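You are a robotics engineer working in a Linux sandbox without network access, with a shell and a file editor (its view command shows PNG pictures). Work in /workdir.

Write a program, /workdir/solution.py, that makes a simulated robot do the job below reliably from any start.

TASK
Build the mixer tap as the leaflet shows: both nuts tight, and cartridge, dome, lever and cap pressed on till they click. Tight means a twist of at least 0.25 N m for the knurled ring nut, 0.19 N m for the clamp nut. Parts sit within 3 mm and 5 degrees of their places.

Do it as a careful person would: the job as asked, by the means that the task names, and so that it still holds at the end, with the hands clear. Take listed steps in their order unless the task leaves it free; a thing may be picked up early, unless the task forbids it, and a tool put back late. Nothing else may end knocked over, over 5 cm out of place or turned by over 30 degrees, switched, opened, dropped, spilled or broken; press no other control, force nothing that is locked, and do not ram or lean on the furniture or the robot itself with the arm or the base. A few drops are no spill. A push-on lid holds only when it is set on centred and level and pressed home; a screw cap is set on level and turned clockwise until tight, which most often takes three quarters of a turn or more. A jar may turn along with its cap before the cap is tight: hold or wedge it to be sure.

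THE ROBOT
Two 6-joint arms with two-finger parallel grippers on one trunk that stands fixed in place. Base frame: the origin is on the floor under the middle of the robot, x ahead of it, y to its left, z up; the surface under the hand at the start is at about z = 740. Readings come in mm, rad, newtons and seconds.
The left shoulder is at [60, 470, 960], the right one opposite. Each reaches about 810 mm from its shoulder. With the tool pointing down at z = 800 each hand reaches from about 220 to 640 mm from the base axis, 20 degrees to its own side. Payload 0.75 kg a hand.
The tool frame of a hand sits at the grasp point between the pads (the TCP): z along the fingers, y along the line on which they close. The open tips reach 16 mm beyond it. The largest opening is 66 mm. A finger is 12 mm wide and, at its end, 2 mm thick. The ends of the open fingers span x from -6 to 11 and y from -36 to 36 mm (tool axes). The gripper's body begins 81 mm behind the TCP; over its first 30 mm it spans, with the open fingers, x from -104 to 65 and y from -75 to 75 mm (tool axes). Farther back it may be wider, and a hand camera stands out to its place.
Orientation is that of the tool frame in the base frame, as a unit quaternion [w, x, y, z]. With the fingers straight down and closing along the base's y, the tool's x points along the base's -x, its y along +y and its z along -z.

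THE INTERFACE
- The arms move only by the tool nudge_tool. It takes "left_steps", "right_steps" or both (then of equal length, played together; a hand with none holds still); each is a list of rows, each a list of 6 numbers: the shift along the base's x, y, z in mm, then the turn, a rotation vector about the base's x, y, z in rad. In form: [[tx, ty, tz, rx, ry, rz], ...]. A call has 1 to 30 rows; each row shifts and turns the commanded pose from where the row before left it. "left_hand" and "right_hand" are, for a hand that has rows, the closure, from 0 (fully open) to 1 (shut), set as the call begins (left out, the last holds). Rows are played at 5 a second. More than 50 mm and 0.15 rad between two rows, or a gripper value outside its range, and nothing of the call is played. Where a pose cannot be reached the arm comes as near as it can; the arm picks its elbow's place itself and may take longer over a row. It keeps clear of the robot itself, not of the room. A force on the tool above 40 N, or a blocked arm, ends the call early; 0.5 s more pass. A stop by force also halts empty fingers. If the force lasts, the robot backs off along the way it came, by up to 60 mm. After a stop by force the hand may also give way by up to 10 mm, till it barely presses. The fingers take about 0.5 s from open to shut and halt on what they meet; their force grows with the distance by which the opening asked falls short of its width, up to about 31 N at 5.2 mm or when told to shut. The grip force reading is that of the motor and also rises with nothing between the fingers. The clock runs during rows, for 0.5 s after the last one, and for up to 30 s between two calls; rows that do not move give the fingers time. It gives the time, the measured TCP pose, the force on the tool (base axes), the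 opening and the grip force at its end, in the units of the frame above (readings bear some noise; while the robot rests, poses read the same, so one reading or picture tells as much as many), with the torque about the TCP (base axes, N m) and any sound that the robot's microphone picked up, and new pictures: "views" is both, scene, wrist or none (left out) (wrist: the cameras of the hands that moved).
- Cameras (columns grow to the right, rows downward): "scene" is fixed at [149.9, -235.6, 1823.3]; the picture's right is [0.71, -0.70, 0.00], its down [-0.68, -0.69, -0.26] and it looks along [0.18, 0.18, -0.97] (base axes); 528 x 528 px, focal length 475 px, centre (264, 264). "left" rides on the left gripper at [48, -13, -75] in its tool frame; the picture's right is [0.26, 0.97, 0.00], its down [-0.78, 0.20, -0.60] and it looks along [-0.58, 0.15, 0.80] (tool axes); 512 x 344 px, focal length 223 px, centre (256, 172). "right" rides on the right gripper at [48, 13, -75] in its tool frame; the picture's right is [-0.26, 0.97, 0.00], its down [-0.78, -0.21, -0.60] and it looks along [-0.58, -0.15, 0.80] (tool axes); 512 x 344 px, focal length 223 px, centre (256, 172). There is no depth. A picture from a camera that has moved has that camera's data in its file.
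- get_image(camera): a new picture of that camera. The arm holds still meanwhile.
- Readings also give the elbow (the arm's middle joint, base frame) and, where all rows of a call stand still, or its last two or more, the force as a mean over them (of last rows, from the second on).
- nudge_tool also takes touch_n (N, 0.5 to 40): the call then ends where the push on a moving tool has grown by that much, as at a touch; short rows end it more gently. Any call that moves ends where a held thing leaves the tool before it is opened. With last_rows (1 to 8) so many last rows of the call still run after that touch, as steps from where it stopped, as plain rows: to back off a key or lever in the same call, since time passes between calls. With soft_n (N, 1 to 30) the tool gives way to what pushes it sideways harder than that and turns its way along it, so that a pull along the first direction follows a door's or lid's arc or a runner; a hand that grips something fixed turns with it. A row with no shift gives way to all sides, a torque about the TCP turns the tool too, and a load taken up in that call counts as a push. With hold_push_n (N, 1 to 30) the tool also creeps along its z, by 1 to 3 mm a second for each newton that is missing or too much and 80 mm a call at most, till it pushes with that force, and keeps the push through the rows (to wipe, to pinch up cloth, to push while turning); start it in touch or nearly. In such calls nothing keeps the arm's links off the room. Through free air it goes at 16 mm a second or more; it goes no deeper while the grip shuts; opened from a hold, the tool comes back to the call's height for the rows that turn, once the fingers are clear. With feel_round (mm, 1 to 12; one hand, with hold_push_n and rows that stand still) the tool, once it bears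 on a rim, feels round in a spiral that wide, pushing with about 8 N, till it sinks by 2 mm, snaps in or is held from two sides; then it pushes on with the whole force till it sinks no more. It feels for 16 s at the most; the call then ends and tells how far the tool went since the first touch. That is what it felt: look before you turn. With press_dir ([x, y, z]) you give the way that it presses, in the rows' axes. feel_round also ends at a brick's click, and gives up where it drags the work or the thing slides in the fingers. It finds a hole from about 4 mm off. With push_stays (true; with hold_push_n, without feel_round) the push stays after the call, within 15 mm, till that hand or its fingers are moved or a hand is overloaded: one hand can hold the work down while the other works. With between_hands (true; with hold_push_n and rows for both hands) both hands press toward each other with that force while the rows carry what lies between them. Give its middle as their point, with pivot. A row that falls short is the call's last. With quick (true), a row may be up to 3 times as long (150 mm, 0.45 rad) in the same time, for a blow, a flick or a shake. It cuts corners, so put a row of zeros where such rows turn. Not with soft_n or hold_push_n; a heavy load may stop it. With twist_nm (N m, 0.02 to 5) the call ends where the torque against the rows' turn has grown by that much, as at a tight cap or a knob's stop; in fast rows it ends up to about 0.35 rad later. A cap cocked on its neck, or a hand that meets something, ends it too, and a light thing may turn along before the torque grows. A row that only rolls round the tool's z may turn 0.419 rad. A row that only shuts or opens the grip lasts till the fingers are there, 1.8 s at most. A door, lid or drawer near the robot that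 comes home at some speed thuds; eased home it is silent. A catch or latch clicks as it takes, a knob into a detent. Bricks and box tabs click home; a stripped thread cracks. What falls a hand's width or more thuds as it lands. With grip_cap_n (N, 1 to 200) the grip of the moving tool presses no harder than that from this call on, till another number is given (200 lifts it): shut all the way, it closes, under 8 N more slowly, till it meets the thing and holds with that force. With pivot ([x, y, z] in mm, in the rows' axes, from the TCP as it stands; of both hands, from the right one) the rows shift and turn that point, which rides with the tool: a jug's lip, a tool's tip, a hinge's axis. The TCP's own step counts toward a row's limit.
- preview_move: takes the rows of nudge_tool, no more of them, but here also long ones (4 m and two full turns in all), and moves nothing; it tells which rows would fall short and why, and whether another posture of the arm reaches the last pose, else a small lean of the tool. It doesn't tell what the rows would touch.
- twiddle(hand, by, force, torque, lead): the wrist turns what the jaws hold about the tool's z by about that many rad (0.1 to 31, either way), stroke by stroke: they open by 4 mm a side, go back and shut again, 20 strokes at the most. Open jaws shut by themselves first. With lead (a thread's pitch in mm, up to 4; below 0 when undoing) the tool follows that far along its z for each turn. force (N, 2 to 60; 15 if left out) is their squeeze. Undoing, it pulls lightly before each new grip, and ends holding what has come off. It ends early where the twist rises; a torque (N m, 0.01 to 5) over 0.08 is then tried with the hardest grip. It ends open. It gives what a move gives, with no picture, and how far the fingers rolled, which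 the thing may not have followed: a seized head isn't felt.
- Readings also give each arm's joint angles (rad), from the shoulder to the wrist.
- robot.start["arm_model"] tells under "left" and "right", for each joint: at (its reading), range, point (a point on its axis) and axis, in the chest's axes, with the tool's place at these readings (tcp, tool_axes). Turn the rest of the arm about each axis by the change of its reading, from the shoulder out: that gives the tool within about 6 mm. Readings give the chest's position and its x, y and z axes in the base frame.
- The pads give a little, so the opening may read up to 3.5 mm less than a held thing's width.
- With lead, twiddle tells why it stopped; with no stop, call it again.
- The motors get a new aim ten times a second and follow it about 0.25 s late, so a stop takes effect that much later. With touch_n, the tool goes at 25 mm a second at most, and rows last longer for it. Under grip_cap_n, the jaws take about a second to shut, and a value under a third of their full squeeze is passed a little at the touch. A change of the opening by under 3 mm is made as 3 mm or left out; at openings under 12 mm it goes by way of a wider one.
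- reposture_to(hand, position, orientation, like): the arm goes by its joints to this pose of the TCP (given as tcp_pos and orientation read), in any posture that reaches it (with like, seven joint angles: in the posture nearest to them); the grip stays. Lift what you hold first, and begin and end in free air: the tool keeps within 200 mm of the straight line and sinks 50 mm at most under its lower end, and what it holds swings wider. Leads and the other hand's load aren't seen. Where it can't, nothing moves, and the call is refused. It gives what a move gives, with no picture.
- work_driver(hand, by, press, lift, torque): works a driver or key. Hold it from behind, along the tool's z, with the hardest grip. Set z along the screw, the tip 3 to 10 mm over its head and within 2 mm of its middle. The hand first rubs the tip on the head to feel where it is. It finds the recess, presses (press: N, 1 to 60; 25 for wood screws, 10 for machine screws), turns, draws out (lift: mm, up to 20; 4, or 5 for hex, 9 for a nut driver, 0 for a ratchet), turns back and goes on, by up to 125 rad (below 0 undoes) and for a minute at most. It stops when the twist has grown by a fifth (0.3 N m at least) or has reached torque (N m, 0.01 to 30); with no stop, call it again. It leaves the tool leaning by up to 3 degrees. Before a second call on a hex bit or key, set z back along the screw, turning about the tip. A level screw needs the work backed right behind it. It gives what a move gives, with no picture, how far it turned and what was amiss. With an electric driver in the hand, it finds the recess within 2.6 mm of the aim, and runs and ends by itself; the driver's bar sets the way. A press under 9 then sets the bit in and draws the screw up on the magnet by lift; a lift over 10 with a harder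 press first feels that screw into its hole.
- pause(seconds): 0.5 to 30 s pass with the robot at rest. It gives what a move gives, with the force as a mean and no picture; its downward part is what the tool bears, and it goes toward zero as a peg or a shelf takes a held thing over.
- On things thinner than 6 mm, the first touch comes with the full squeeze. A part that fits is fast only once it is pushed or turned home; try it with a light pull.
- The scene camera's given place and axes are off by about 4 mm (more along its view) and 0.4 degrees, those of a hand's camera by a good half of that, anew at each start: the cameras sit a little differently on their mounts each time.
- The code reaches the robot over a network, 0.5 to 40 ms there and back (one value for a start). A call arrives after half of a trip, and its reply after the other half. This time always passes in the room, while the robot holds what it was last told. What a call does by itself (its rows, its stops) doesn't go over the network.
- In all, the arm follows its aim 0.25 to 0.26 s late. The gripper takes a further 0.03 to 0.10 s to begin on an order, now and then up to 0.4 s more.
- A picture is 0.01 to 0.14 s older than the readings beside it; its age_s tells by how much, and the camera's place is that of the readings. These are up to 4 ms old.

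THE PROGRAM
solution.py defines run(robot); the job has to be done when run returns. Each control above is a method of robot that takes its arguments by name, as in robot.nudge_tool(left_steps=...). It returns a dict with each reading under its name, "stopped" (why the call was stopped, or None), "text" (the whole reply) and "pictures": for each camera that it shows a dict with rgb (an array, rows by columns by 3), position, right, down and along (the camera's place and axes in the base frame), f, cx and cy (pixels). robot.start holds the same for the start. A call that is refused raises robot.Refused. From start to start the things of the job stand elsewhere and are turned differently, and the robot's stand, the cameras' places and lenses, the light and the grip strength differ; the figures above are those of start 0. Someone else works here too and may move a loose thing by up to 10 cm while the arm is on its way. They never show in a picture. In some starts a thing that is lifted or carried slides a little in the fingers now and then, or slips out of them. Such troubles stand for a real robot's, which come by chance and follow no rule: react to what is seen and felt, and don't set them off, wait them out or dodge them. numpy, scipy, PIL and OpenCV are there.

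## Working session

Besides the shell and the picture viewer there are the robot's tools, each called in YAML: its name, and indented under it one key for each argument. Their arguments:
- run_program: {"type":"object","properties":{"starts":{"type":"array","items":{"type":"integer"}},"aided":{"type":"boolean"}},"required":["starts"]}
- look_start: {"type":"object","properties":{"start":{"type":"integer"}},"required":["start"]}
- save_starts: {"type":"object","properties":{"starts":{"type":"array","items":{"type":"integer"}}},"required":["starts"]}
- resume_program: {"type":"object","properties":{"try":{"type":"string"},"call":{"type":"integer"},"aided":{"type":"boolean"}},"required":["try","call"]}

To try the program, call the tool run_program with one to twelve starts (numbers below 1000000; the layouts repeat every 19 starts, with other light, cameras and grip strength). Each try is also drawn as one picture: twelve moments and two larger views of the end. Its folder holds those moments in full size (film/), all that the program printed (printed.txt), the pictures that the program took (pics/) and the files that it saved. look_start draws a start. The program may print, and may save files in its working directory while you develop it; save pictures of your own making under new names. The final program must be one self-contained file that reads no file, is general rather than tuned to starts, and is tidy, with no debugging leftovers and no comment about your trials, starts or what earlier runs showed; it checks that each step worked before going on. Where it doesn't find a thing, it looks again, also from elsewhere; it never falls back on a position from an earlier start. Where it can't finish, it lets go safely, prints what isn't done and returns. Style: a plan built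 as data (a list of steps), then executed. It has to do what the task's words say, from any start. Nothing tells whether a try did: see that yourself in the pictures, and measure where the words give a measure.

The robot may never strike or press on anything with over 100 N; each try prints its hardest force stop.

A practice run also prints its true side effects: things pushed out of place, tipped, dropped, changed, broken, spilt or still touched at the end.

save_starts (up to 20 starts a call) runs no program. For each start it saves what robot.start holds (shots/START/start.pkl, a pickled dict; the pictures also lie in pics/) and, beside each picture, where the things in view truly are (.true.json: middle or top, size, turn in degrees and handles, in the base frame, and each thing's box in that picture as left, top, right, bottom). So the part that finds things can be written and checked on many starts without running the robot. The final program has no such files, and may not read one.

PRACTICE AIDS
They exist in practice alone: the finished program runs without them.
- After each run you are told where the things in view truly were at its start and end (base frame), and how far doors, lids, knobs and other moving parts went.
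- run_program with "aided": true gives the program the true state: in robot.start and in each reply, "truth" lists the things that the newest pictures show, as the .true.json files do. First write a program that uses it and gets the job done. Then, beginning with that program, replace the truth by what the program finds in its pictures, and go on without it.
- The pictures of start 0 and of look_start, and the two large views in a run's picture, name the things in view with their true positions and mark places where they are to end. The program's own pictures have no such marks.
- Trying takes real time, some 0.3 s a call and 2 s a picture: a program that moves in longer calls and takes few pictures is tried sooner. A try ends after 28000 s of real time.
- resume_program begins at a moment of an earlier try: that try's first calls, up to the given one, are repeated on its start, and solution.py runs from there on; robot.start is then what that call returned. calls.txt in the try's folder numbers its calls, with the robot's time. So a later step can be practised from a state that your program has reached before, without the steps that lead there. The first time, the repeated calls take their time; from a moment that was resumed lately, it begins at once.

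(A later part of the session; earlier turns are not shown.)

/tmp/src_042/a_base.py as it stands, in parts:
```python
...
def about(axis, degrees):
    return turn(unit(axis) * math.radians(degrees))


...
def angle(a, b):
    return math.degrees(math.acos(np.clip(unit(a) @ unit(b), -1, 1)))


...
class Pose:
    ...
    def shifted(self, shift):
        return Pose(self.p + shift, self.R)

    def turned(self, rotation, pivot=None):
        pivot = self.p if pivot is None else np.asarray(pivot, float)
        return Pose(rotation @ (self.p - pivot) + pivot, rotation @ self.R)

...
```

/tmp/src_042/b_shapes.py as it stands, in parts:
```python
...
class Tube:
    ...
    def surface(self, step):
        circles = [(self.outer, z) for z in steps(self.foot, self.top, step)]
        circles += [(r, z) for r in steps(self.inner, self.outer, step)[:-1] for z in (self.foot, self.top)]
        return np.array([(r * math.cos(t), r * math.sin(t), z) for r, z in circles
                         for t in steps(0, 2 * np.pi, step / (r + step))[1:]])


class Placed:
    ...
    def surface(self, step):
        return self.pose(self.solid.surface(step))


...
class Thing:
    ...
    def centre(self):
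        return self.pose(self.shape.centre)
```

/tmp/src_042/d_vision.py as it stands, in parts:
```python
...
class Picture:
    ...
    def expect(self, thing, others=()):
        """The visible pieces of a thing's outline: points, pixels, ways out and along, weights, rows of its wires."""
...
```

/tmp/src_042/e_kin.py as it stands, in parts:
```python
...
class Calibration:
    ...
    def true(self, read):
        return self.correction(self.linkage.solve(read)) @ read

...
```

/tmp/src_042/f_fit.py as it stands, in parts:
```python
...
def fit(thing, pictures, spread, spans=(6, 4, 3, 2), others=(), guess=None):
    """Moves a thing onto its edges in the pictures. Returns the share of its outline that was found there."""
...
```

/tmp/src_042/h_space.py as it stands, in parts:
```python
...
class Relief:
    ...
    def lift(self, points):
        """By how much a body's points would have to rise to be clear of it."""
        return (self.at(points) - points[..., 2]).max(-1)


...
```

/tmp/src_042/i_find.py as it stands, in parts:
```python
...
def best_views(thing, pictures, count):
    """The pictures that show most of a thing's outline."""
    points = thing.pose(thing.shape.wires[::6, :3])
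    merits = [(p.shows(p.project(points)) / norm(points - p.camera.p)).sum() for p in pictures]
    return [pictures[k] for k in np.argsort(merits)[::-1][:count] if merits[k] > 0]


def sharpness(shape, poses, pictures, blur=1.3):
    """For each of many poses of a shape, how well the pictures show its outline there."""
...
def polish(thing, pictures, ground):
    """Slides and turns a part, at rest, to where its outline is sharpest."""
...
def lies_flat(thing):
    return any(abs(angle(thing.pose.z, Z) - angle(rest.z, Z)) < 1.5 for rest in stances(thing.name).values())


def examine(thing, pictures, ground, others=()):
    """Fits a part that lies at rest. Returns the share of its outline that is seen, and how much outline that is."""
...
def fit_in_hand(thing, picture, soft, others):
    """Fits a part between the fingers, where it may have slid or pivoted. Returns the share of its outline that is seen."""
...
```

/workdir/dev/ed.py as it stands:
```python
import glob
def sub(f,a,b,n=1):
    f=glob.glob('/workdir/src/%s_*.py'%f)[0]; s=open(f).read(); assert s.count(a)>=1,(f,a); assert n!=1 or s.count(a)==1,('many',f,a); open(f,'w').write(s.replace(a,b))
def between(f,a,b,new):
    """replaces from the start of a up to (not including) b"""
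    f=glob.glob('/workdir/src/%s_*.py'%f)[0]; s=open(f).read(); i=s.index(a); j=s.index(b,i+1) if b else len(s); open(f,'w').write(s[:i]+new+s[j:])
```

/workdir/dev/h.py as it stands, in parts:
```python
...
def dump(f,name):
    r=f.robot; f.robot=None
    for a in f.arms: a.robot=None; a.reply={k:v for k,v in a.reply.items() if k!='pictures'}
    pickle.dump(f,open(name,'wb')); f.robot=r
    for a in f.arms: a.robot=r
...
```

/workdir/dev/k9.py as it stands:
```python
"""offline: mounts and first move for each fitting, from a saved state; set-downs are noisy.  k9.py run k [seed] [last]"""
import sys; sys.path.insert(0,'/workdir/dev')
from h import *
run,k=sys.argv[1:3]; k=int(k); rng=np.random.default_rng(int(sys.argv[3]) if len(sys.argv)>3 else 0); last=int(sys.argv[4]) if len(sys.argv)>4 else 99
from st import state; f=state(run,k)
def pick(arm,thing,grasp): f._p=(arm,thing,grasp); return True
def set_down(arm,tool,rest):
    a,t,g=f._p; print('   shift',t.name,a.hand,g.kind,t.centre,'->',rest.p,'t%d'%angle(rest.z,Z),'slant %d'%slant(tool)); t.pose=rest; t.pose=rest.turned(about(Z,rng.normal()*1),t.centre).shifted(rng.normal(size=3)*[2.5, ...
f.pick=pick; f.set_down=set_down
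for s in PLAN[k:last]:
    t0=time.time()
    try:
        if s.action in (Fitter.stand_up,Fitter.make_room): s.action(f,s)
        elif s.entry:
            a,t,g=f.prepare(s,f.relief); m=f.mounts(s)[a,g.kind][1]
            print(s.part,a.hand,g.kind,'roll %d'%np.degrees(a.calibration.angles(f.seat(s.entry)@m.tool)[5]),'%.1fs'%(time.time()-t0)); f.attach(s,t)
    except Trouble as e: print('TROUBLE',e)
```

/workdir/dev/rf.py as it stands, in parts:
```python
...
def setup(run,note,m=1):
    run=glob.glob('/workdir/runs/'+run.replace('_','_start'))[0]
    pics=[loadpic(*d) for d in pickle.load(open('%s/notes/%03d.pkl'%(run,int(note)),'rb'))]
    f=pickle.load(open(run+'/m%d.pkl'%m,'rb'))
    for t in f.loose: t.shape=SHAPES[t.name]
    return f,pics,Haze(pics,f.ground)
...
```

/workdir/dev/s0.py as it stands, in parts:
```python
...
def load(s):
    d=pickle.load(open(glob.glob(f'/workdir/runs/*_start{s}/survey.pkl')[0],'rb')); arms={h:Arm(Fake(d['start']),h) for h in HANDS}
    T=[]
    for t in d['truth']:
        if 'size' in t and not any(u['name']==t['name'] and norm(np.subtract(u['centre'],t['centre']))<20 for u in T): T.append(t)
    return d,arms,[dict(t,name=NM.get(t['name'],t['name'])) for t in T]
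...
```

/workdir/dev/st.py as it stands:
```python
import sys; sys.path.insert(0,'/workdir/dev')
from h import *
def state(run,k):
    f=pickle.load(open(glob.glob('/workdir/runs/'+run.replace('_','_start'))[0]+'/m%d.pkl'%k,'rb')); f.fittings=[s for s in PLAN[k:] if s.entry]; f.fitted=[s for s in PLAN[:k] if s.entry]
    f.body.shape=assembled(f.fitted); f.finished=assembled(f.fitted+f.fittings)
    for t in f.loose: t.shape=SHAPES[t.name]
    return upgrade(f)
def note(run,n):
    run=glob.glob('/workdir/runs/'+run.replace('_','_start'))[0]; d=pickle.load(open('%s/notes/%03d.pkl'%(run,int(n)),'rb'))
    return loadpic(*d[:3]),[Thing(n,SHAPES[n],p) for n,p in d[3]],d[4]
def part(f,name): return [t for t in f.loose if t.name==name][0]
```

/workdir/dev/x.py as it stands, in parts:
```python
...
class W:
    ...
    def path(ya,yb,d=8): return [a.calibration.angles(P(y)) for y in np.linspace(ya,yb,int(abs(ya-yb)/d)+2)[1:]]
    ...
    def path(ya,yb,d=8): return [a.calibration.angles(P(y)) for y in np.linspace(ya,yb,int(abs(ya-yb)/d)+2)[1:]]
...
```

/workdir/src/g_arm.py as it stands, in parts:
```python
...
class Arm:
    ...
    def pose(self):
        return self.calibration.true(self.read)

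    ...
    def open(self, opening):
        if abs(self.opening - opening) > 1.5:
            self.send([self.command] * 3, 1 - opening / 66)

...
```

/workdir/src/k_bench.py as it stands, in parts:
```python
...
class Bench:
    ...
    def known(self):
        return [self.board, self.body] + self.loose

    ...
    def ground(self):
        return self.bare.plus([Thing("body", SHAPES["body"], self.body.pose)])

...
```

View /workdir/runs/043_start109/pics/000_right.png

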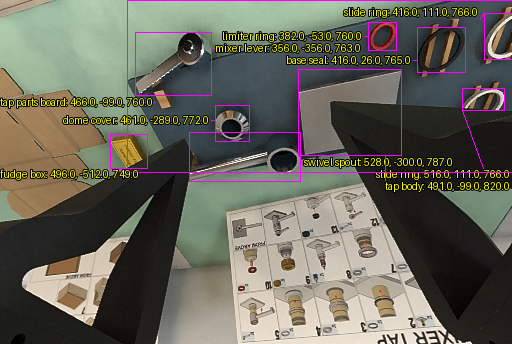

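```bash
cd /workdir; python3 - <<'E'
import json,glob
for f in glob.glob('shots/14/*.true.json')+glob.glob('shots/14/pics/*.true.json'):
    for t in json.load(open(f)):
        if isinstance(t,dict) and 'lever' in t.get('name',''): print(f,t)
E
cat dev/sv.py dev/rf.py; cat src/i_find.py
```

```text
"""sv.py run note x y z: crops of the survey pictures about a point"""
import sys; sys.path.insert(0,'/workdir/dev')
from h import *
run=glob.glob('/workdir/runs/'+sys.argv[1].replace('_','_start'))[0]
pics=[loadpic(*d) for d in pickle.load(open('%s/notes/%03d.pkl'%(run,int(sys.argv[2])),'rb'))]
P=np.array(list(map(float,sys.argv[3:6]))); ims=[];lab=[]
for k,p in enumerate(pics):
    if p.shows(p.project(P[None]))[0]: ims.append(drawpic(p,[],3,(P,80,70))); lab.append('%d d%d'%(k,norm(P-p.camera.p)))
mont(ims,6,labels=lab)
"""rf.py run note name x y : guesses for one part from saved pictures"""
import sys; sys.path.insert(0,'/workdir/dev')
from h import *
def setup(run,note,m=1):
    run=glob.glob('/workdir/runs/'+run.replace('_','_start'))[0]
    pics=[loadpic(*d) for d in pickle.load(open('%s/notes/%03d.pkl'%(run,int(note)),'rb'))]
    f=pickle.load(open(run+'/m%d.pkl'%m,'rb'))
    for t in f.loose: t.shape=SHAPES[t.name]
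    return f,pics,Haze(pics,f.ground)
if __name__=='__main__':
    f,pics,haze=setup(*sys.argv[1:3]); name=sys.argv[3]; free=f.table*(haze.ground.heights<800)
    others=[t for t in f.loose if t.name!=name and (t.name in COLOURS or t.name in POINTED)]
    haze.shares[:BARE]*=free; taken=Relief(haze.ground.board).plus([f.body]+others,6).heights>TABLE_Z
    sh=SHAPES[name]
    for pose in guesses(name,haze,free*~taken):
        t=Thing(name,sh,pose); c=t.centre; tl=angle(pose.z,Z); w=sh.wires[skyline(sh,pose.R,COLOURS.get(name,PALE))]
        r=haze.rate(COLOURS.get(name,PALE),sh,w,[pose])[0]
        s=examine(t,best_views(t,pics,5),haze.ground,f.known[:2]); print(c,'t%d'%tl,'%.2f'%r,'->',t.centre,'t%d'%angle(t.pose.z,Z),'%.2f %d'%s)


# ---------------------------------------------------------------- finding things

PALE, BLACK, WHITE, SCARLET, YELLOW, AZURE, BARE, EVERY = range(8)
COLOURS = {"base seal": BLACK, "cap": BLACK, "slide ring": WHITE, "limiter ring": SCARLET, "clamp nut": YELLOW, "cartridge": AZURE}
BOARD_COLOUR = np.array([75, 78, 82])
LEAFLET_FOOT = np.array([(0, y, 0) for y in np.linspace(-210, 210, 40)])
LEAFLET_SLOPE = 2.1     # the steepest that it stands


def seek(thing, pictures, shifts, yaws, blur):
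    """Tries the outline of a thing that stands level at all shifts and yaws, and fits it. Returns the share that is seen."""
    start, options = thing.pose, []
    for yaw in yaws:
        thing.pose, scores = start.turned(about(Z, yaw)), np.zeros(len(shifts))
        for picture in pictures:
            points, _, normals, _, weights, rows = (values[::4] for values in picture.expect(thing))
            rise = picture.rise(blur, picture.project(points + shifts[:, None]), normals, thing.shape.wires[rows, 12:15])
            scores += np.clip(rise * 8 * blur, 0, 1) @ weights
        options.append((scores.max(), thing.pose.shifted(shifts[scores.argmax()])))
    thing.pose = max(options, key=lambda option: option[0])[1]
    return fit(thing, pictures, ON_A_SURFACE, (8, 5, 3, 2))


def tones(colours):
    """Redness, blueness and lightness."""
    red, green, blue = np.moveaxis(np.log(colours + 4), -1, 0)
    return np.stack([red - green, blue - green, green], -1)


def white_balance(pictures, board):
    """The gains that give the board its standard colour, whatever the light and the camera's cast."""
    points = board.pose(grid(steps(-95, 95, 10), steps(-330, 330, 10), [0]))
    colours = np.concatenate([p.sample(p.project(points), p.rgb)[p.shows(p.project(points))] for p in pictures])
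    return BOARD_COLOUR / np.exp(np.median(np.log(colours + 0.5) - np.log(colours + 0.5)[:, 1:2], 0)) / np.median(colours[:, 1])


class Haze:
    """For each point in the space over the table: the share of the pictures that show each colour there."""

    LAYER, LAYERS = 6.0, 15

    def __init__(self, pictures, ground):
        self.ground, (rows, columns) = ground, Relief.SIZE
        votes = np.zeros((2, self.LAYERS, rows, columns, 4), np.float32)
        for picture in pictures:
            red, blue, light = np.moveaxis(tones(picture.image) - np.float32(tones(BOARD_COLOUR)), -1, 0)
            grey = (red > 0.075) & (red < 0.32) & (blue > -0.4)
            masks = np.stack([(red > 0.075) & (red < 0.6) & (blue > -0.7), grey & (light < 0.2), grey & (light > 0.65), red > 0.7,
                              (blue < -0.7) & (red < 0.7), blue > 0.15, (red < 0.075) & (abs(blue + 0.1) < 0.25), red < 9], -1)
            rays = unit(np.c_[grid(*map(np.arange, red.shape))[:, ::-1] - picture.centre, np.full(red.size, picture.f)])
            weight = np.clip(-rays @ picture.camera.R[2] - 0.45, 0, 1).reshape(red.shape) * widened(picture.free, -12)
            masks = masks * np.float32(weight[..., None] * (250 / (picture.camera.p[2] - TABLE_Z)) ** 2)
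            halves = [np.ascontiguousarray(half) for half in np.split(masks, 2, -1)]
            lens = np.array([[picture.f, 0, picture.centre[0]], [0, picture.f, picture.centre[1]], Z]) @ picture.camera.R.T
            for layer in range(self.LAYERS):
                first = ground.board([*LOW + Relief.CELL / 2, TABLE_Z - BOARD_Z + layer * self.LAYER]) - picture.camera.p
                plane = lens @ np.c_[ground.board.R[:, 1::-1] * Relief.CELL, first]
                ahead = np.uint8(plane[2, 0] * np.arange(columns) + plane[2, 1] * np.arange(rows)[:, None] > -plane[2, 2])
                for total, half in zip(votes, halves):
                    seen = cv2.warpPerspective(half, plane, (columns, rows), flags=cv2.WARP_INVERSE_MAP | cv2.INTER_NEAREST)
                    cv2.add(total[layer], seen, total[layer], ahead)
        votes[1, ..., 3] += 0.01
        self.shares = np.empty((EVERY, self.LAYERS, rows, columns), np.float32)
        for colour, shares in enumerate(self.shares):
            shares[:] = votes[colour // 4, ..., colour % 4] / votes[1, ..., 3]
        self.shares[PALE] *= TABLE_Z + self.LAYER * np.arange(self.LAYERS)[:, None, None] > ground.heights - 2

    def voxels(self, points):
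        layers = np.clip(np.rint((points[..., 2] - TABLE_Z) / self.LAYER), 0, self.LAYERS - 1).astype(np.int32)
        return layers * np.int32(Relief.SIZE.prod()) + self.ground.cells(points)

    def contrast(self, colour, points, ways, across=((-2.5, 4),)):
        """How much more of a colour there is inside an outline than outside."""
        inside, outside = (sum(self.shares[colour].take(self.voxels(points + k * ways)) for k in side) for side in zip(*across))
        return (inside - outside).mean(-1) / len(across)

    def rate(self, colour, shape, wires, poses):
        origins, axes = np.array([pose.p for pose in poses]), np.array([pose.R.T for pose in poses])
        points, ways, _ = outline(wires, axes[:, :, 2] * 400 + shape.centre)
        return self.contrast(colour, points @ axes + origins[:, None], ways @ axes, ((-1.5, 2), (-3.5, 5)))

    def scan(self, colour, points, ways, places):
        """The mean contrast of an outline about the origin, when it is put at each of the places."""
        origin, shares = self.ground.board([1, 1, TABLE_Z - BOARD_Z]), self.shares[colour]
        inside, outside = (self.voxels(origin + points + k * ways) - self.voxels(origin) for k in (-2.5, 4))
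        voxels = self.voxels(places)[:, None]
        return (shares.take(voxels + inside, mode="clip") - shares.take(voxels + outside, mode="clip")).mean(1)


def find_leaflet(haze):
    """The leaflet's foot, a pale straight edge behind the board. Returns the heights of the leaflet."""
    ground, options = haze.ground, []
    places = ground.board(grid(steps(105, 250, 3), steps(-200, 200, 8), [TABLE_Z - BOARD_Z]))
    ends = np.array([(x, y, 1.7 * x) for x in (5, 10, 15, 20) for y in (-210, 210)])
    points, ways = np.r_[LEAFLET_FOOT, ends], np.r_[LEAFLET_FOOT * 0 - X, unit(ends * Y)] * 1.5
    for yaw in np.arange(-24, 24.1, 1.5):
        R = ground.board.R @ about(Z, yaw)
        scores = haze.contrast(PALE, points @ R.T + places[:, None], ways @ R.T)
        options.append((scores.max(), Pose(places[scores.argmax()], R)))
    score, foot = max(options, key=lambda option: option[0])
    local = foot.inv(ground.places)
    return np.float32(TABLE_Z + np.clip(local[..., 0] * LEAFLET_SLOPE, 0, 280) * (abs(local[..., 1]) < 220) * (score > 0.15))


def find_table(haze):
    """Which cells lie over the table."""
    bare = widened(widened(np.uint8(haze.shares[BARE, 1] > 0.7), -10), 10)
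    patches = cv2.findContours(bare, cv2.RETR_EXTERNAL, cv2.CHAIN_APPROX_SIMPLE)[0]
    patches = [patch for patch in patches if cv2.contourArea(patch) > 1000 and LOW[0] + patch[:, 0, 1].max() * Relief.CELL > 0]
    hull = cv2.convexHull(np.concatenate(patches))
    return widened(cv2.fillConvexPoly(np.zeros_like(bare), hull, 1), -8)


def skyline(shape, axes, colour, count=48):
    """The numbers of some wires that show from above and border on the colour."""
    eye = axes.T @ Z * 400 + shape.centre
    points, ways, shown = outline(shape.wires, eye)
    beside = Shape.beside(shape.wires, points, ways)
    shown &= (colour == PALE) | np.all(shape.wires[:, 12:15] == shape.wires[0, 12:15], 1)
    rows = np.flatnonzero(shown & ~shape.hides(beside, eye) & (shape.depth(beside + 3.5 * ways) < 0))
    lengths = np.cumsum(shape.wires[rows, 17])
    return rows[np.searchsorted(lengths, np.linspace(0, lengths[-1], count, endpoint=False))]


def guesses(name, haze, free):
    """For each stance of a part the poses, at rest, in which it fits the haze best. `free` marks the cells to try."""
    shape, colour, ground = SHAPES[name], COLOURS.get(name, PALE), haze.ground
    hazy = widened((haze.shares[colour, :11].max(0) > 0.5) * free, min(shape.radius, 28))
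    places = ground.places[::2, ::2][(hazy * free)[::2, ::2] > 0]
    for stance, rest in stances(name).items():
        if stance == "on its other side" and name not in POINTED or stance == "upside down" and name in EITHER_WAY_UP:
            continue
        wires, spins = shape.wires[skyline(shape, rest.R, colour)], name in POINTED or "side" in stance
        points, ways, _ = outline(wires, rest.R[2] * 400 + shape.centre)
        turns = np.array([about(Z, yaw) for yaw in np.arange(0, 360, min(15, 700 / shape.radius) if spins else 360)])
        scores = np.array([haze.scan(colour, rest(points) @ R.T, ways @ (R @ rest.R).T, places) for R in turns])
        which, where = np.unravel_index(np.argsort(-scores, None)[:200 if spins else 2000], scores.shape)
        if not len(where):
            return
        poses = come_to_rest(shape, places[where], turns[which] @ rest.R, ground)
        scores = haze.rate(colour, shape, wires, poses)
        marks = np.array([pose([shape.centre, shape.centre + 45 * Z] + [-shape.radius * X] * (name in POINTED)) for pose in poses])
        for _ in range(2 + (stance == "upright") * (1 + 2 * (colour == PALE))):
            best = scores.argmax()
            if scores[best] > 0.06:
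                yield poses[best]
            scores[norm(marks - marks[best]).max(1) < max(12, shape.radius / 3)] = 0


def best_views(thing, pictures, count):
    """The pictures that show most of a thing's outline."""
    points = thing.pose(thing.shape.wires[::6, :3])
    merits = [(p.shows(p.project(points)) / norm(points - p.camera.p)).sum() for p in pictures]
    return [pictures[k] for k in np.argsort(merits)[::-1][:count] if merits[k] > 0]


def sharpness(shape, poses, pictures, blur=1.3):
    """For each of many poses of a shape, how well the pictures show its outline there."""
    wires = shape.wires[::1 + len(shape.wires) // 90]
    origins, axes = np.array([pose.p for pose in poses])[:, None], np.array([pose.R.T for pose in poses])
    found, sought = 0, 1
    for picture in pictures:
        eyes = np.array([pose.inv(picture.camera.p) for pose in poses])
        points, ways, shown = outline(wires, eyes)
        middle = len(poses) // 2
        shown &= ~shape.hides(Shape.beside(wires, points[middle], ways[middle]), eyes[middle])
        pixels = picture.project(points @ axes + origins)
        normals = unit(picture.project((points + ways * 0.1) @ axes + origins) - pixels)
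        rise, weights = np.maximum(picture.rise(blur, pixels, normals, wires[:, 12:15]), 0), shown * picture.shows(pixels) * wires[:, 17]
        found, sought = found + (rise / (rise + 0.1 / blur) * weights).sum(1), sought + weights.sum(1)
    return found / sought


def polish(thing, pictures, ground):
    """Slides and turns a part, at rest, to where its outline is sharpest."""
    shape = thing.shape
    for stride in (8, 8, 4) * (thing.name in POINTED) + (3, 3, 1.5):
        spins = thing.name in POINTED or abs(thing.pose.z[2]) < 0.3
        near = grid([-stride, 0, stride], [-stride, 0, stride], [-stride, 0, stride] if spins else [0])
        axes = [about(Z, k * 50 / shape.radius) @ thing.pose.R for k in near[:, 2]]
        poses = come_to_rest(shape, thing.centre + near, axes, ground, (8, 8, 4, 2, 1))
        thing.pose = poses[sharpness(shape, poses, pictures).argmax()]


def lies_flat(thing):
    return any(abs(angle(thing.pose.z, Z) - angle(rest.z, Z)) < 1.5 for rest in stances(thing.name).values())


def examine(thing, pictures, ground, others=()):
    """Fits a part that lies at rest. Returns the share of its outline that is seen, and how much outline that is."""
    polish(thing, pictures, ground)
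    if lies_flat(thing):
        share = fit(thing, pictures, (3, 3, 0.2, 0.1, 0.1, 5), (3, 2, 2), others)
    else:
        share = fit(thing, pictures, (3, 3, 2, 6, 6, 6), (5, 4, 3, 2, 2), others)
    return share - 0.05 * (not lies_flat(thing)), sum(p.expect(thing, others)[4].sum() for p in pictures)


def fit_in_hand(thing, picture, soft, others):
    """Fits a part between the fingers, where it may have slid or pivoted. Returns the share of its outline that is seen."""
    axes, held = np.kron(np.eye(2), picture.tool.R), picture.tool.inv @ thing.pose
    prior = axes @ stiffness((2, 1, 2, 5, 4, 2) if soft else (2, 0.4, 2, 0.7, 3, 2)) @ axes.T
    share = fit(thing, [picture], prior, (9, 6, 4, 3, 2), others)
    if share < 0.65:
        poses = [picture.tool @ held.turned(about(Y, pitch), Z * 12).shifted([x, 0, z])
                 for pitch, x, z in grid(range(-36, 37, 6), steps(-8, 8, 2.1), steps(-4, 8, 2.1))]
        for k in np.argsort(-sharpness(thing.shape, poses, [picture], 2.5))[:4]:
            other = Thing(thing.name, thing.shape, poses[k])
            better = fit(other, [picture], prior, (6, 4, 3, 2), others)
            if better > share + 0.12:
                thing.pose, share = other.pose, better
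    return share


def right_way_up(cap, picture):
    """The cap's pose, turned over if the face that shows is not the one expected. The hollow one has a dark groove."""
    eye = cap.pose.inv(picture.camera.p)
    spokes = np.array([about(Z, k) @ X for k in range(0, 360, 15)])[:, None] * np.arange(6, 10.6, 0.5)[:, None]
    light = np.log(picture.sample(picture.project(cap.pose(spokes + Z * 10.5 * (eye[2] > 0)))).sum(-1) + 10)
    hollow = np.median(light[:, 7:].mean(1) - light[:, :6].min(1)) > 0.22
    return cap.pose @ Pose(Z * 10.5, about(X, 180)) if abs(unit(eye)[2]) > 0.6 and hollow == (eye[2] > 0) else cap.pose


def clash(a, b):
    near = norm(a.centre - b.centre) < a.shape.radius + b.shape.radius
    if not near:
        return False
    points = b.pose.inv(a.pose(a.shape.surface(4)))
    return norm(a.centre - b.centre) < 20 or (b.shape.depth(points) > 0).mean() > 0.04


def assign(options, names, things):
    """Chooses, from the options (share, amount of outline, thing), the parts with these names that stay clear of the things."""
    chosen = []
    for share, _, thing in sorted(options, key=lambda option: (0.3 - option[0]) * option[1] ** 0.4):
        wanted = names.count(thing.name) > sum(other.name == thing.name for _, other in chosen)
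        if share > 0.3 and wanted and not any(clash(thing, other) for other in things + [other for _, other in chosen]):
            chosen.append((share, thing))
    for pair in itertools.combinations(range(len(chosen)), 2):
        a, b = (chosen[k] for k in pair)
        swapped = [max(((share, thing) for share, _, thing in options
                        if thing.name == named.name and norm((thing.centre - placed.centre)[:2]) < 8),
                       key=lambda option: option[0], default=(-1, None)) for named, placed in ((a[1], b[1]), (b[1], a[1]))]
        if swapped[0][0] + swapped[1][0] > a[0] + b[0] + 0.01:
            chosen[pair[0]], chosen[pair[1]] = swapped
    return [thing for _, thing in chosen]


def find_parts(names, pictures, haze, free, known):
    """Returns those of the named parts that are found in the free cells, clear of the known things."""
    found = []
    for family in (COLOURS, POINTED, names, names):
        missing = [name for name in names if name in family]
        for thing in found:
            if thing.name in missing:
                missing.remove(thing.name)
        taken = np.uint8(Relief(haze.ground.board).plus(known[1:] + found, 4).heights > TABLE_Z)
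        taken = cv2.drawContours(taken, cv2.findContours(taken, cv2.RETR_EXTERNAL, cv2.CHAIN_APPROX_SIMPLE)[0], -1, 1, -1)
        haze.shares[:BARE] *= free * (1 - taken)
        options = []
        for name in dict.fromkeys(missing):
            for pose in guesses(name, haze, free * (1 - taken)):
                thing = Thing(name, SHAPES[name], pose)
                if not any(clash(thing, other) for other in known[1:] + found):
                    options.append((*examine(thing, best_views(thing, pictures, 5), haze.ground, known[:2]), thing))
        OPTIONS.extend(options)
        found += assign(options, missing, known[1:] + found)
    return found
```

```bash
cd /workdir; ls shots/14; python3 - <<'E'
import json,glob
for f in glob.glob('/workdir/shots/14/**/*.true.json',recursive=True):
    d=json.load(open(f)); d=d if isinstance(d,list) else d.get('things',d)
    for t in d:
        if 'lever' in str(t): print(f,t)
E
python3 dev/rf.py 042_109 1 lever; python3 dev/sv.py 042_109 1 355 -345 760
```

```text
pics
start.pkl
/workdir/shots/14/pics/000_scene.true.json {'name': 'mixer lever', 'centre': [356.0, -356.0, 763.0], 'size': [44.0, 132.0, 27.0], 'yaw': 18.0, 'tilt': 36, 'foot_top_z': [739.0, 787.0], 'box': [362, 339, 427, 355]}
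/workdir/shots/14/pics/000_scene.true.json {'name': 'lever cap', 'centre': [527.0, -479.0, 745.0], 'size': [24.0, 24.0, 11.0], 'yaw': 177.0, 'tilt': 180, 'foot_top_z': [740.0, 751.0], 'box': [462, 292, 474, 304]}
/workdir/shots/14/pics/000_right.true.json {'name': 'mixer lever', 'centre': [356.0, -356.0, 763.0], 'size': [44.0, 132.0, 27.0], 'yaw': 18.0, 'tilt': 36, 'foot_top_z': [739.0, 787.0], 'box': [128, 74, 194, 126]}
/workdir/shots/14/pics/000_right.true.json {'name': 'lever cap', 'centre': [527.0, -479.0, 745.0], 'size': [24.0, 24.0, 11.0], 'yaw': 177.0, 'tilt': 180, 'foot_top_z': [740.0, 751.0]}
/workdir/shots/14/pics/000_left.true.json {'name': 'mixer lever', 'centre': [356.0, -356.0, 763.0], 'size': [44.0, 132.0, 27.0], 'yaw': 18.0, 'tilt': 36, 'foot_top_z': [739.0, 787.0]}
/workdir/shots/14/pics/000_left.true.json {'name': 'lever cap', 'centre': [527.0, -479.0, 745.0], 'size': [24.0, 24.0, 11.0], 'yaw': 177.0, 'tilt': 180, 'foot_top_z': [740.0, 751.0]}
[ 351.5 -351.   762.3] t22 0.42 -> [ 351.5 -338.2  757.7] t2 0.39 264
[ 691.5 -351.4  752. ] t0 0.40 -> [ 703.5 -349.2  752. ] t0 0.21 250
[ 687.5 -311.4  752. ] t0 0.40 -> [ 701.5 -331.7  752. ] t0 0.18 235
[ 679.6 -211.4  752. ] t0 0.39 -> [ 685.  -240.3  752. ] t0 0.24 157
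[ 683.6 -247.4  752. ] t0 0.39 -> [ 692.6 -273.2  752. ] t0 0.24 187
[ 687.6 -275.4  760.1] t89 0.79 -> [ 667.8 -250.1  760.1] t89 0.34 74
[ 683.6 -239.4  760.1] t89 0.79 -> [ 669.8 -234.2  760.1] t89 0.16 75
[ 351.5 -343.   762.8] t89 0.66 -> [ 352.4 -344.2  762.8] t89 0.35 120
[ 687.5 -299.4  760.1] t89 0.64 -> [ 676.5 -312.   760.1] t89 0.23 105
[ 343.5 -307.   757.3] t149 0.19 -> [ 344.1 -314.8  755. ] t147 0.10 113
[ 363.5 -315.   763.7] t152 0.07 -> [ 364.8 -328.1  762.5] t155 0.11 125
```

View /tmp/a.png

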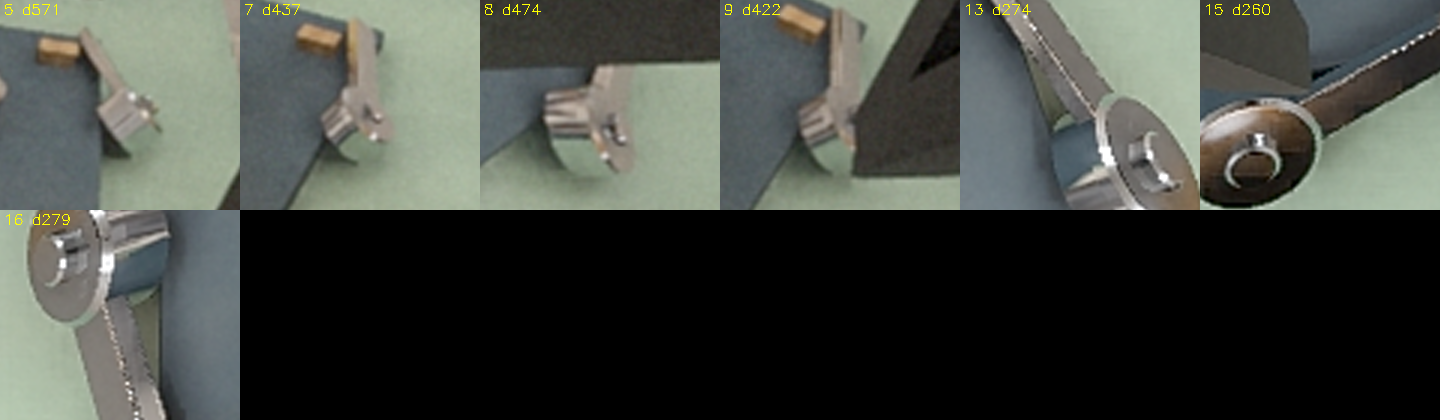

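```bash
cd /workdir; cat src/f_fit.py | sed -n 18,95p; cat > /tmp/t1.py <<'E'
import sys; sys.path.insert(0,'/workdir/dev')
from rf import *
f,pics,haze=setup('042_109',1); t=part=[t for t in f.loose if t.name=='lever'][0]; p0=t.pose; V=best_views(t,pics,5)
for roll in range(-60,61,10):
    u=Thing('lever',t.shape,p0.turned(about(p0.R[:,0],roll),t.centre)); u.pose=u.pose.shifted(Z*haze.ground.lift(u.pose(u.shape.surface(4))))
    s0=sharpness(u.shape,[u.pose],V)[0]; z=u.centre[2]
    s=fit(u,V,(3,3,2,6,6,6),(5,4,3,2,2),f.known[:2]); print(roll,'z %.1f sharp %.2f'%(z,s0),'-> %.2f'%s,u.centre,'t%d'%angle(u.pose.z,Z),'lift %.1f'%haze.ground.lift(u.pose(u.shape.surface(4))),'sharp %.2f'%sharpness(u.shape,[u.pose],V)[0])
E
python3 /tmp/t1.py
```

```text
def agreement(picture, edges, within=0.9):
    """The weight of the matched edges that lie on the model's outline."""
    miss = picture.misfit(edges.points, edges, 1)[0]
    return (edges.weights * np.exp(-(miss / within) ** 4)).sum()


def fit(thing, pictures, spread, spans=(6, 4, 3, 2), others=(), guess=None):
    """Moves a thing onto its edges in the pictures. Returns the share of its outline that was found there."""
    guess = thing.pose if guess is None else guess
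    prior = spread if np.ndim(spread) == 2 else stiffness(spread)
    for span in spans:
        matched, back = [(p, p.match(thing, span, others)) for p in pictures], thing.pose.inv
        local = [back(edges.points) for _, edges in matched]
        for _ in range(3):
            normal, push = prior.copy(), -prior @ offset(thing.pose, guess)
            for (picture, edges), points in zip(matched, local):
                edges.points = thing.pose(points)
                miss, weight, pull = picture.misfit(edges.points, edges, max(0.4, span * 0.2))
                slopes = np.c_[pull, np.cross(edges.points - thing.pose.p, pull)]
                normal += slopes.T @ (slopes * weight[:, None])
                push += slopes.T @ (weight * miss)
            thing.pose = nudged(thing.pose, np.linalg.solve(normal, push))
    for (_, edges), points in zip(matched, local):
        edges.points = thing.pose(points)
    return sum(agreement(*m) for m in matched) / (sum(edges.sought for _, edges in matched) + 3)


def calibrate(calibration, pictures, fixed, loose, spans):
    """Adjusts a calibration, and the loose things with it, till the pictures' edges fit. Returns the share that does."""
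    count, things = len(calibration.values), fixed + loose
    guesses, size = [thing.pose for thing in loose], len(calibration.values) + 6 * len(loose)
    slots = {thing: slice(count + 6 * k, count + 6 * k + 6) for k, thing in enumerate(loose)}
    for span in spans:
        matched = [(p, t, p.match(t, span, things)) for p in pictures for t in things]
        local = [thing.pose.inv(edges.points) for _, thing, edges in matched]
        for _ in range(3):
            normal, push = np.zeros((size, size)), np.zeros(size)
            normal[:count, :count] = np.diag(calibration.SPREAD ** -2.0)
            push[:count] = -calibration.values / calibration.SPREAD ** 2
            for (thing, slot), guess in zip(slots.items(), guesses):
                normal[slot, slot] = stiffness(ON_A_SURFACE)
                push[slot] = -normal[slot, slot] @ offset(thing.pose, guess)
            for (picture, thing, edges), points in zip(matched, local):
                edges.points = thing.pose(points)
                miss, weight, pull = picture.misfit(edges.points, edges, max(0.4, span * 0.2))
                slopes = np.zeros((len(miss), size))
                slopes[:, :count] = calibration.slopes(picture, edges.points, pull)
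                if thing in slots:
                    slopes[:, slots[thing]] = np.c_[pull, np.cross(edges.points - thing.pose.p, pull)]
                normal += slopes.T @ (slopes * weight[:, None])
                push += slopes.T @ (weight * miss)
            step = np.linalg.solve(normal, push)
            calibration.values = calibration.values + step[:count]
            for thing, slot in slots.items():
                thing.pose = nudged(thing.pose, step[slot])
            for picture in pictures:
                calibration.place(picture)
    return sum(agreement(p, edges) for p, _, edges in matched) / (sum(edges.sought for *_, edges in matched) + 3)


def rough_calibration(calibration, pictures, things):
    """Tries the wrist's joint zeros on a grid, for the best fit of the things' outlines in blurred pictures."""
    degrees = np.arange(-7.5, 7.6, 1.5)
    zeros = np.radians(grid(degrees, degrees, degrees[1:-1] * 1.3))
    scores = -0.5 * ((zeros / calibration.SPREAD[3:6]) ** 2).sum(1) * 0.1
    for picture in pictures:
        axes, pivots, _ = calibration.linkage.chain(picture.angles)
        turns = Rotation.from_rotvec(zeros @ axes[3:]).as_matrix()
        for thing in things:
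            points, _, normals, _, weights, rows = picture.expect(thing)
            moved = np.einsum("nj,hjk->hnk", points - pivots[4], turns) + pivots[4]
            rise = picture.rise(3.0, picture.project(moved), normals, thing.shape.wires[rows, 12:15])
            scores += (np.clip(rise * 25, 0, 1) * weights).sum(1)
    calibration.values[3:6] = zeros[scores.argmax()]
    for picture in pictures:
        calibration.place(picture)
-60 z 765.5 sharp 0.31 -> 0.32 [ 352.4 -337.4  766.1] t50 lift -0.5 sharp 0.39
-50 z 764.8 sharp 0.34 -> 0.59 [ 352.9 -338.3  763.4] t35 lift -0.6 sharp 0.46
-40 z 763.4 sharp 0.38 -> 0.60 [ 352.6 -338.2  762.9] t35 lift 0.1 sharp 0.45
-30 z 762.7 sharp 0.39 -> 0.61 [ 352.4 -338.2  762.6] t34 lift 0.4 sharp 0.45
-20 z 764.0 sharp 0.34 -> 0.62 [ 352.4 -338.2  762.5] t34 lift 0.5 sharp 0.45
-10 z 766.3 sharp 0.33 -> 0.38 [ 353.  -338.1  762.2] t14 lift 3.4 sharp 0.45
0 z 769.5 sharp 0.31 -> 0.39 [ 352.7 -336.9  764.8] t9 lift 1.7 sharp 0.41
10 z 773.0 sharp 0.29 -> 0.27 [ 351.5 -337.3  769.1] t14 lift 2.2 sharp 0.38
20 z 769.7 sharp 0.36 -> 0.33 [ 351.4 -338.2  762.6] t18 lift 7.8 sharp 0.45
30 z 769.4 sharp 0.38 -> 0.29 [ 350.8 -338.7  765.7] t34 lift 1.3 sharp 0.42
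40 z 768.8 sharp 0.39 -> 0.35 [ 349.3 -339.   768.4] t48 lift -1.1 sharp 0.40
50 z 769.3 sharp 0.36 -> 0.28 [ 350.6 -340.7  769.8] t55 lift 0.5 sharp 0.40
60 z 771.4 sharp 0.34 -> 0.25 [ 351.5 -338.4  774. ] t63 lift -1.8 sharp 0.35
```

```bash
cd /workdir; python3 - <<'E'
import sys; sys.path.insert(0,'dev')
from ed import *
between('i','def examine(','def fit_in_hand(','''def examine(thing, pictures, ground, others=()):
    """Fits a part that lies at rest. Returns the share of its outline that is seen, and how much outline that is."""
    def fit_leaning(part):
        return fit(part, pictures, (3, 3, 2, 6, 6, 6), (5, 4, 3, 2, 2), others) - 0.05

    polish(thing, pictures, ground)
    share = fit(thing, pictures, (3, 3, 0.2, 0.1, 0.1, 5), (3, 2, 2), others) if lies_flat(thing) else fit_leaning(thing)
    if thing.name in POINTED and 0.2 < share < 0.6:     # it may have rolled against an edge
        points = thing.shape.surface(4)
        for pose in [thing.pose.turned(about(thing.pose.R[:, 0], roll), thing.centre) for roll in (-45, -22, 22, 45)]:
            rolled = Thing(thing.name, thing.shape, pose.shifted(Z * ground.lift(pose(points))))
            better = fit_leaning(rolled)
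            if better > share + 0.03 and abs(ground.lift(rolled.pose(points))) < 2.5:
                thing.pose, share = rolled.pose, better
    return share, sum(p.expect(thing, others)[4].sum() for p in pictures)


''')
E
cat dev/s5.py dev/all.sh; sed -n 1,30p dev/s6.py; python3 dev/rf.py 042_109 1 lever;  python3 dev/rf.py 042_100 33 spout
```

```text
"""s5.py runs...: finder regression on the surveys of runs; env RED = board red"""
import sys; sys.path.insert(0,'/workdir/dev')
from h import *
NAMES=[s.part for s in PLAN if s.entry]
if 'RED' in os.environ: BOARD_COLOUR[0]=int(os.environ['RED'])
for run in sys.argv[1:]:
    d=glob.glob('/workdir/runs/'+run.replace('_','_start'))[0]; t0=time.process_time()
    pics=[loadpic(*x) for x in pickle.load(open(d+'/notes/001.pkl','rb'))]; f=pickle.load(open(d+'/m1.pkl','rb'))
    for t in f.loose: t.shape=SHAPES[t.name]
    m0=resource.getrusage(0).ru_maxrss/1024; haze=Haze(pics,f.ground); m1=resource.getrusage(0).ru_maxrss/1024; OPTIONS.clear()
    found=find_parts(NAMES,pics,haze,f.table*(haze.ground.heights<800),f.known[:2]); out=[]
    for t in found:
        old=[u for u in f.loose if u.name==t.name and norm(u.centre-t.centre)<4 and angle(u.pose.z,t.pose.z)<8]
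        sh=[o[0] for o in OPTIONS if o[2] is t][0]
        rival=max([o[0] for o in OPTIONS if o[2].name==t.name and all(norm(o[2].centre-g.centre)>15 for g in found)]+[0])
        if not old: out.append('NEW %s %s t%d %.2f'%(t.name,fmt(t.centre),angle(t.pose.z,Z),sh))
        elif t.name not in COLOURS or sh<.6 or rival>.3: out.append('%s %d/%d'%(t.name[:6],sh*100,rival*100))
    print(run,len(found),'; '.join(out),'| cpu %d rss %d %d %d'%(time.process_time()-t0,m0,m1,resource.getrusage(0).ru_maxrss/1024),flush=True); del haze,pics
# usage: all.sh script starts...
export OMP_NUM_THREADS=1 OPENBLAS_NUM_THREADS=1; sc=$1; shift; A=();B=();k=0
for s in "$@"; do if ((k%2)); then A+=($s); else B+=($s); fi; k=$((k+1)); done
python3 /workdir/dev/$sc ${A[@]} > /tmp/o2 2>&1 & python3 /workdir/dev/$sc ${B[@]} 2>&1; wait; cat /tmp/o2
"""s6.py runs...: reruns the end of the survey (table, leaflet, parts, fixed) on saved pictures; saves /tmp/w/fx_RUN.pkl and a map"""
import sys; sys.path.insert(0,'/workdir/dev')
from st import *
import h
NAMES=[s.part for s in PLAN if s.entry]
for run in sys.argv[1:]:
    d=glob.glob('/workdir/runs/'+run.replace('_','_start'))[0]
    pics=[loadpic(*x) for x in pickle.load(open(d+'/notes/001.pkl','rb'))]; f=state(run,1); old=f.loose
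    f.take_stock(NAMES,pics) if False else None
    haze=Haze(pics,f.ground); table=find_table(haze)
    im=np.stack([haze.shares[BARE,1]*160]*3,-1)+(1-table[...,None])*[0,0,90]
    cv2.imwrite('/tmp/w/tb_%s.png'%run,np.clip(im,0,255).astype(np.uint8)[::-1,::-1][::2,::2])
    bare = widened(widened(np.uint8(haze.shares[BARE, 1] > 0.7), -10), 10)
    print(run,sorted([int(cv2.contourArea(c)) for c in cv2.findContours(bare, cv2.RETR_EXTERNAL, cv2.CHAIN_APPROX_SIMPLE)[0]])[::-1][:6],flush=True)
[ 351.5 -351.   762.3] t22 0.42 -> [ 352.8 -338.3  763.3] t35 0.56 248
[ 691.5 -351.4  752. ] t0 0.40 -> [ 703.5 -349.2  752. ] t0 0.21 250
[ 687.5 -311.4  752. ] t0 0.40 -> [ 701.5 -331.7  752. ] t0 0.18 235
[ 679.6 -211.4  752. ] t0 0.39 -> [ 685.  -240.3  752. ] t0 0.24 157
[ 683.6 -247.4  752. ] t0 0.39 -> [ 692.6 -273.2  752. ] t0 0.24 187
[ 687.6 -275.4  760.1] t89 0.79 -> [ 667.8 -250.1  760.1] t89 0.34 74
[ 683.6 -239.4  760.1] t89 0.79 -> [ 669.8 -234.2  760.1] t89 0.16 75
[ 351.5 -343.   762.8] t89 0.66 -> [ 353.3 -339.1  764.3] t36 0.47 253
[ 687.5 -299.4  760.1] t89 0.64 -> [ 677.4 -312.4  760.5] t37 0.34 177
[ 343.5 -307.   757.3] t149 0.19 -> [ 344.1 -314.8  755. ] t147 0.10 113
[ 363.5 -315.   763.7] t152 0.07 -> [ 364.8 -328.1  762.5] t155 0.11 125
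[ 511.2 -329.4  768.9] t7 0.43 -> [ 512.8 -329.9  768.8] t7 0.42 522
[ 522.8 -441.4  768.9] t6 0.39 -> [ 522.9 -437.1  768.8] t6 0.35 433
[ 503.3 -285.4  772.3] t18 0.26 -> [ 504.1 -282.9  771.7] t17 0.27 488
[ 515.  -377.4  768.9] t7 0.30 -> [ 516.1 -376.1  768.9] t7 0.25 507
[ 515.  -385.4  768.9] t6 0.28 -> [ 515.2 -368.9  768.8] t6 0.23 515
[ 511.2 -325.4  763.1] t90 0.47 -> [ 511.9 -327.9  763.2] t90 0.40 368
[ 518.8 -437.4  763.1] t90 0.38 -> [ 520.4 -431.3  773.8] t144 0.35 350
[ 507.2 -329.4  770.2] t70 0.34 -> [ 509.3 -330.4  768.4] t77 0.33 476
[ 522.8 -437.4  763.1] t90 0.43 -> [ 524.5 -438.5  763.1] t90 0.35 332
[ 522.8 -433.4  765.2] t178 0.41 -> [ 523.  -438.4  765.3] t178 0.36 334
[ 507.2 -329.4  766. ] t177 0.34 -> [ 507.9 -317.3  771.3] t167 0.33 404
```

```bash
cd /tmp/w; bash /workdir/dev/all.sh s5.py 042_95 042_97 042_98 042_100 042_102 042_104 042_108 042_109 042_110 042_113 039_77 039_81 039_82 039_84 039_90 039_91 039_92 039_93 039_94 039_83 2>&1 | cut -c1-220
```

```text
042_95 12 base s 54/23; lever 59/39; spout 44/26; base r 82/25; ring n 54/22; dome 53/7 | cpu 42 rss 147 299 304
042_98 12 lever 74/35; spout 54/32; base r 90/20; ring n 84/17; dome 65/25 | cpu 43 rss 304 378 378
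042_102 12 cartri 53/4; cap 59/0; spout 54/36; lever 57/34; base r 86/11; ring n 71/15; dome 67/17 | cpu 44 rss 378 379 379
042_108 12 base s 59/18; lever 66/33; spout 56/30; base r 88/23; ring n 77/16; dome 73/20 | cpu 45 rss 379 382 382
042_110 12 lever 72/33; spout 61/28; ring n 81/25; dome 70/17; base r 69/24 | cpu 43 rss 382 382 382
039_77 12 clamp  57/18; lever 74/29; spout 49/30; base r 81/17; ring n 69/17; dome 68/23 | cpu 43 rss 382 383 383
039_82 12 spout 55/32; lever 59/29; ring n 86/19; dome 83/17; base r 74/16 | cpu 44 rss 383 383 383
039_90 12 base s 55/9; cartri 59/7; clamp  57/14; spout 56/32; lever 48/30; base r 79/10; dome 71/22; ring n 68/18 | cpu 40 rss 383 384 384
039_92 12 spout 57/32; lever 63/43; base r 89/25; dome 71/12; ring n 71/20 | cpu 41 rss 384 384 384
039_94 12 lever 70/39; spout 58/30; ring n 80/17; base r 85/19; dome 70/21 | cpu 42 rss 384 388 388
042_97 12 lever 66/48; spout 40/28; base r 89/20; dome 79/17; ring n 63/19 | cpu 43 rss 145 302 302
042_100 12 lever 77/46; spout 56/28; ring n 85/12; base r 85/14; dome 69/15 | cpu 44 rss 302 382 382
042_104 12 lever 64/24; spout 51/25; base r 90/16; ring n 85/13; dome 49/16 | cpu 42 rss 382 382 382
042_109 12 spout 58/26; NEW lever [352.8 -338.3 763.3] t35 0.56; base r 85/19; dome 76/26; ring n 72/21 | cpu 44 rss 382 383 383
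042_113 12 spout 62/29; lever 69/36; base r 90/23; ring n 85/22; dome 74/19 | cpu 45 rss 383 383 383
039_81 12 lever 64/43; spout 47/26; ring n 83/15; base r 74/13; dome 59/4 | cpu 43 rss 383 386 386
039_84 12 lever 74/32; spout 60/30; base r 91/17; ring n 85/21; dome 79/20 | cpu 43 rss 386 386 386
039_91 12 spout 60/31; lever 68/23; ring n 80/26; dome 74/19; base r 67/21 | cpu 40 rss 386 386 386
039_93 12 cap 73/31; spout 60/41; lever 67/42; base r 90/13; dome 76/26; ring n 74/19 | cpu 42 rss 386 386 386
039_83 11 cartri 50/3; spout 57/34; lever 60/37; base r 88/16; dome 70/20; ring n 67/14 | cpu 49 rss 386 386 386
```

```bash
cd /tmp/w; cat > /tmp/t2.py <<'E'
import sys; sys.path.insert(0,'/workdir/dev')
from rf import *
from st import state,part
f,pics,haze=setup('042_109',1); t=part(f,'lever'); examine(t,best_views(t,pics,5),haze.ground,f.known[:2]); print(t.centre,angle(t.pose.z,Z))
import st
g=state('042_109',14); part(g,'lever').pose=t.pose; dump(g,'/workdir/runs/042_start109/m14.pkl')
g=state('042_109',1); part(g,'lever').pose=t.pose; dump(g,'/workdir/runs/042_start109/m1.pkl')
E
python3 /tmp/t2.py; for s in 0 1; do python3 /workdir/dev/k9.py 042_109 14 $s; done
```

```text
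[ 352.5 -338.2  762.7] 34.8417509407246
   shift clamp nut left (0, -25, 0) [531.7 244.6 763.5] -> [320.   97.1 740. ] t0 slant 24
clamp nut right (0, 15, 0) roll -3 1.5s
limiter ring right (0, 5, 0) roll -3 0.7s
dome right (0, -10, 0) roll -119 0.8s
   shift lever right (0, -15, 315) [ 352.5 -338.2  762.7] -> [ 395.5 -297.2  756. ] t0 slant 15
lever right (0, -5, 210) roll -167 1.4s
   shift cap right (0, 145, 0) [ 530.8 -488.9  744.5] -> [ 471.1 -423.4  768. ] t90 slant 54
   shift cap right (0, 55, 0) [ 472.2 -420.7  768. ] -> [ 475.4 -419.1  756. ] t0 slant 55
cap right (0, -10, 0) roll -120 2.6s
   shift clamp nut left (0, -25, 0) [531.7 244.6 763.5] -> [320.   97.1 740. ] t0 slant 24
clamp nut right (0, 15, 0) roll -3 1.4s
limiter ring right (0, 5, 0) roll -3 0.6s
dome right (0, -10, 0) roll -119 0.7s
   shift lever right (0, -15, 315) [ 352.5 -338.2  762.7] -> [ 395.5 -297.2  756. ] t0 slant 15
lever right (0, -5, 210) roll -167 1.3s
   shift cap right (0, 145, 0) [ 530.8 -488.9  744.5] -> [ 471.1 -423.4  768. ] t90 slant 54
   shift cap right (0, 55, 0) [ 476.1 -419.1  768. ] -> [ 475.4 -419.1  756. ] t0 slant 55
cap right (0, -10, 0) roll -120 2.9s
```

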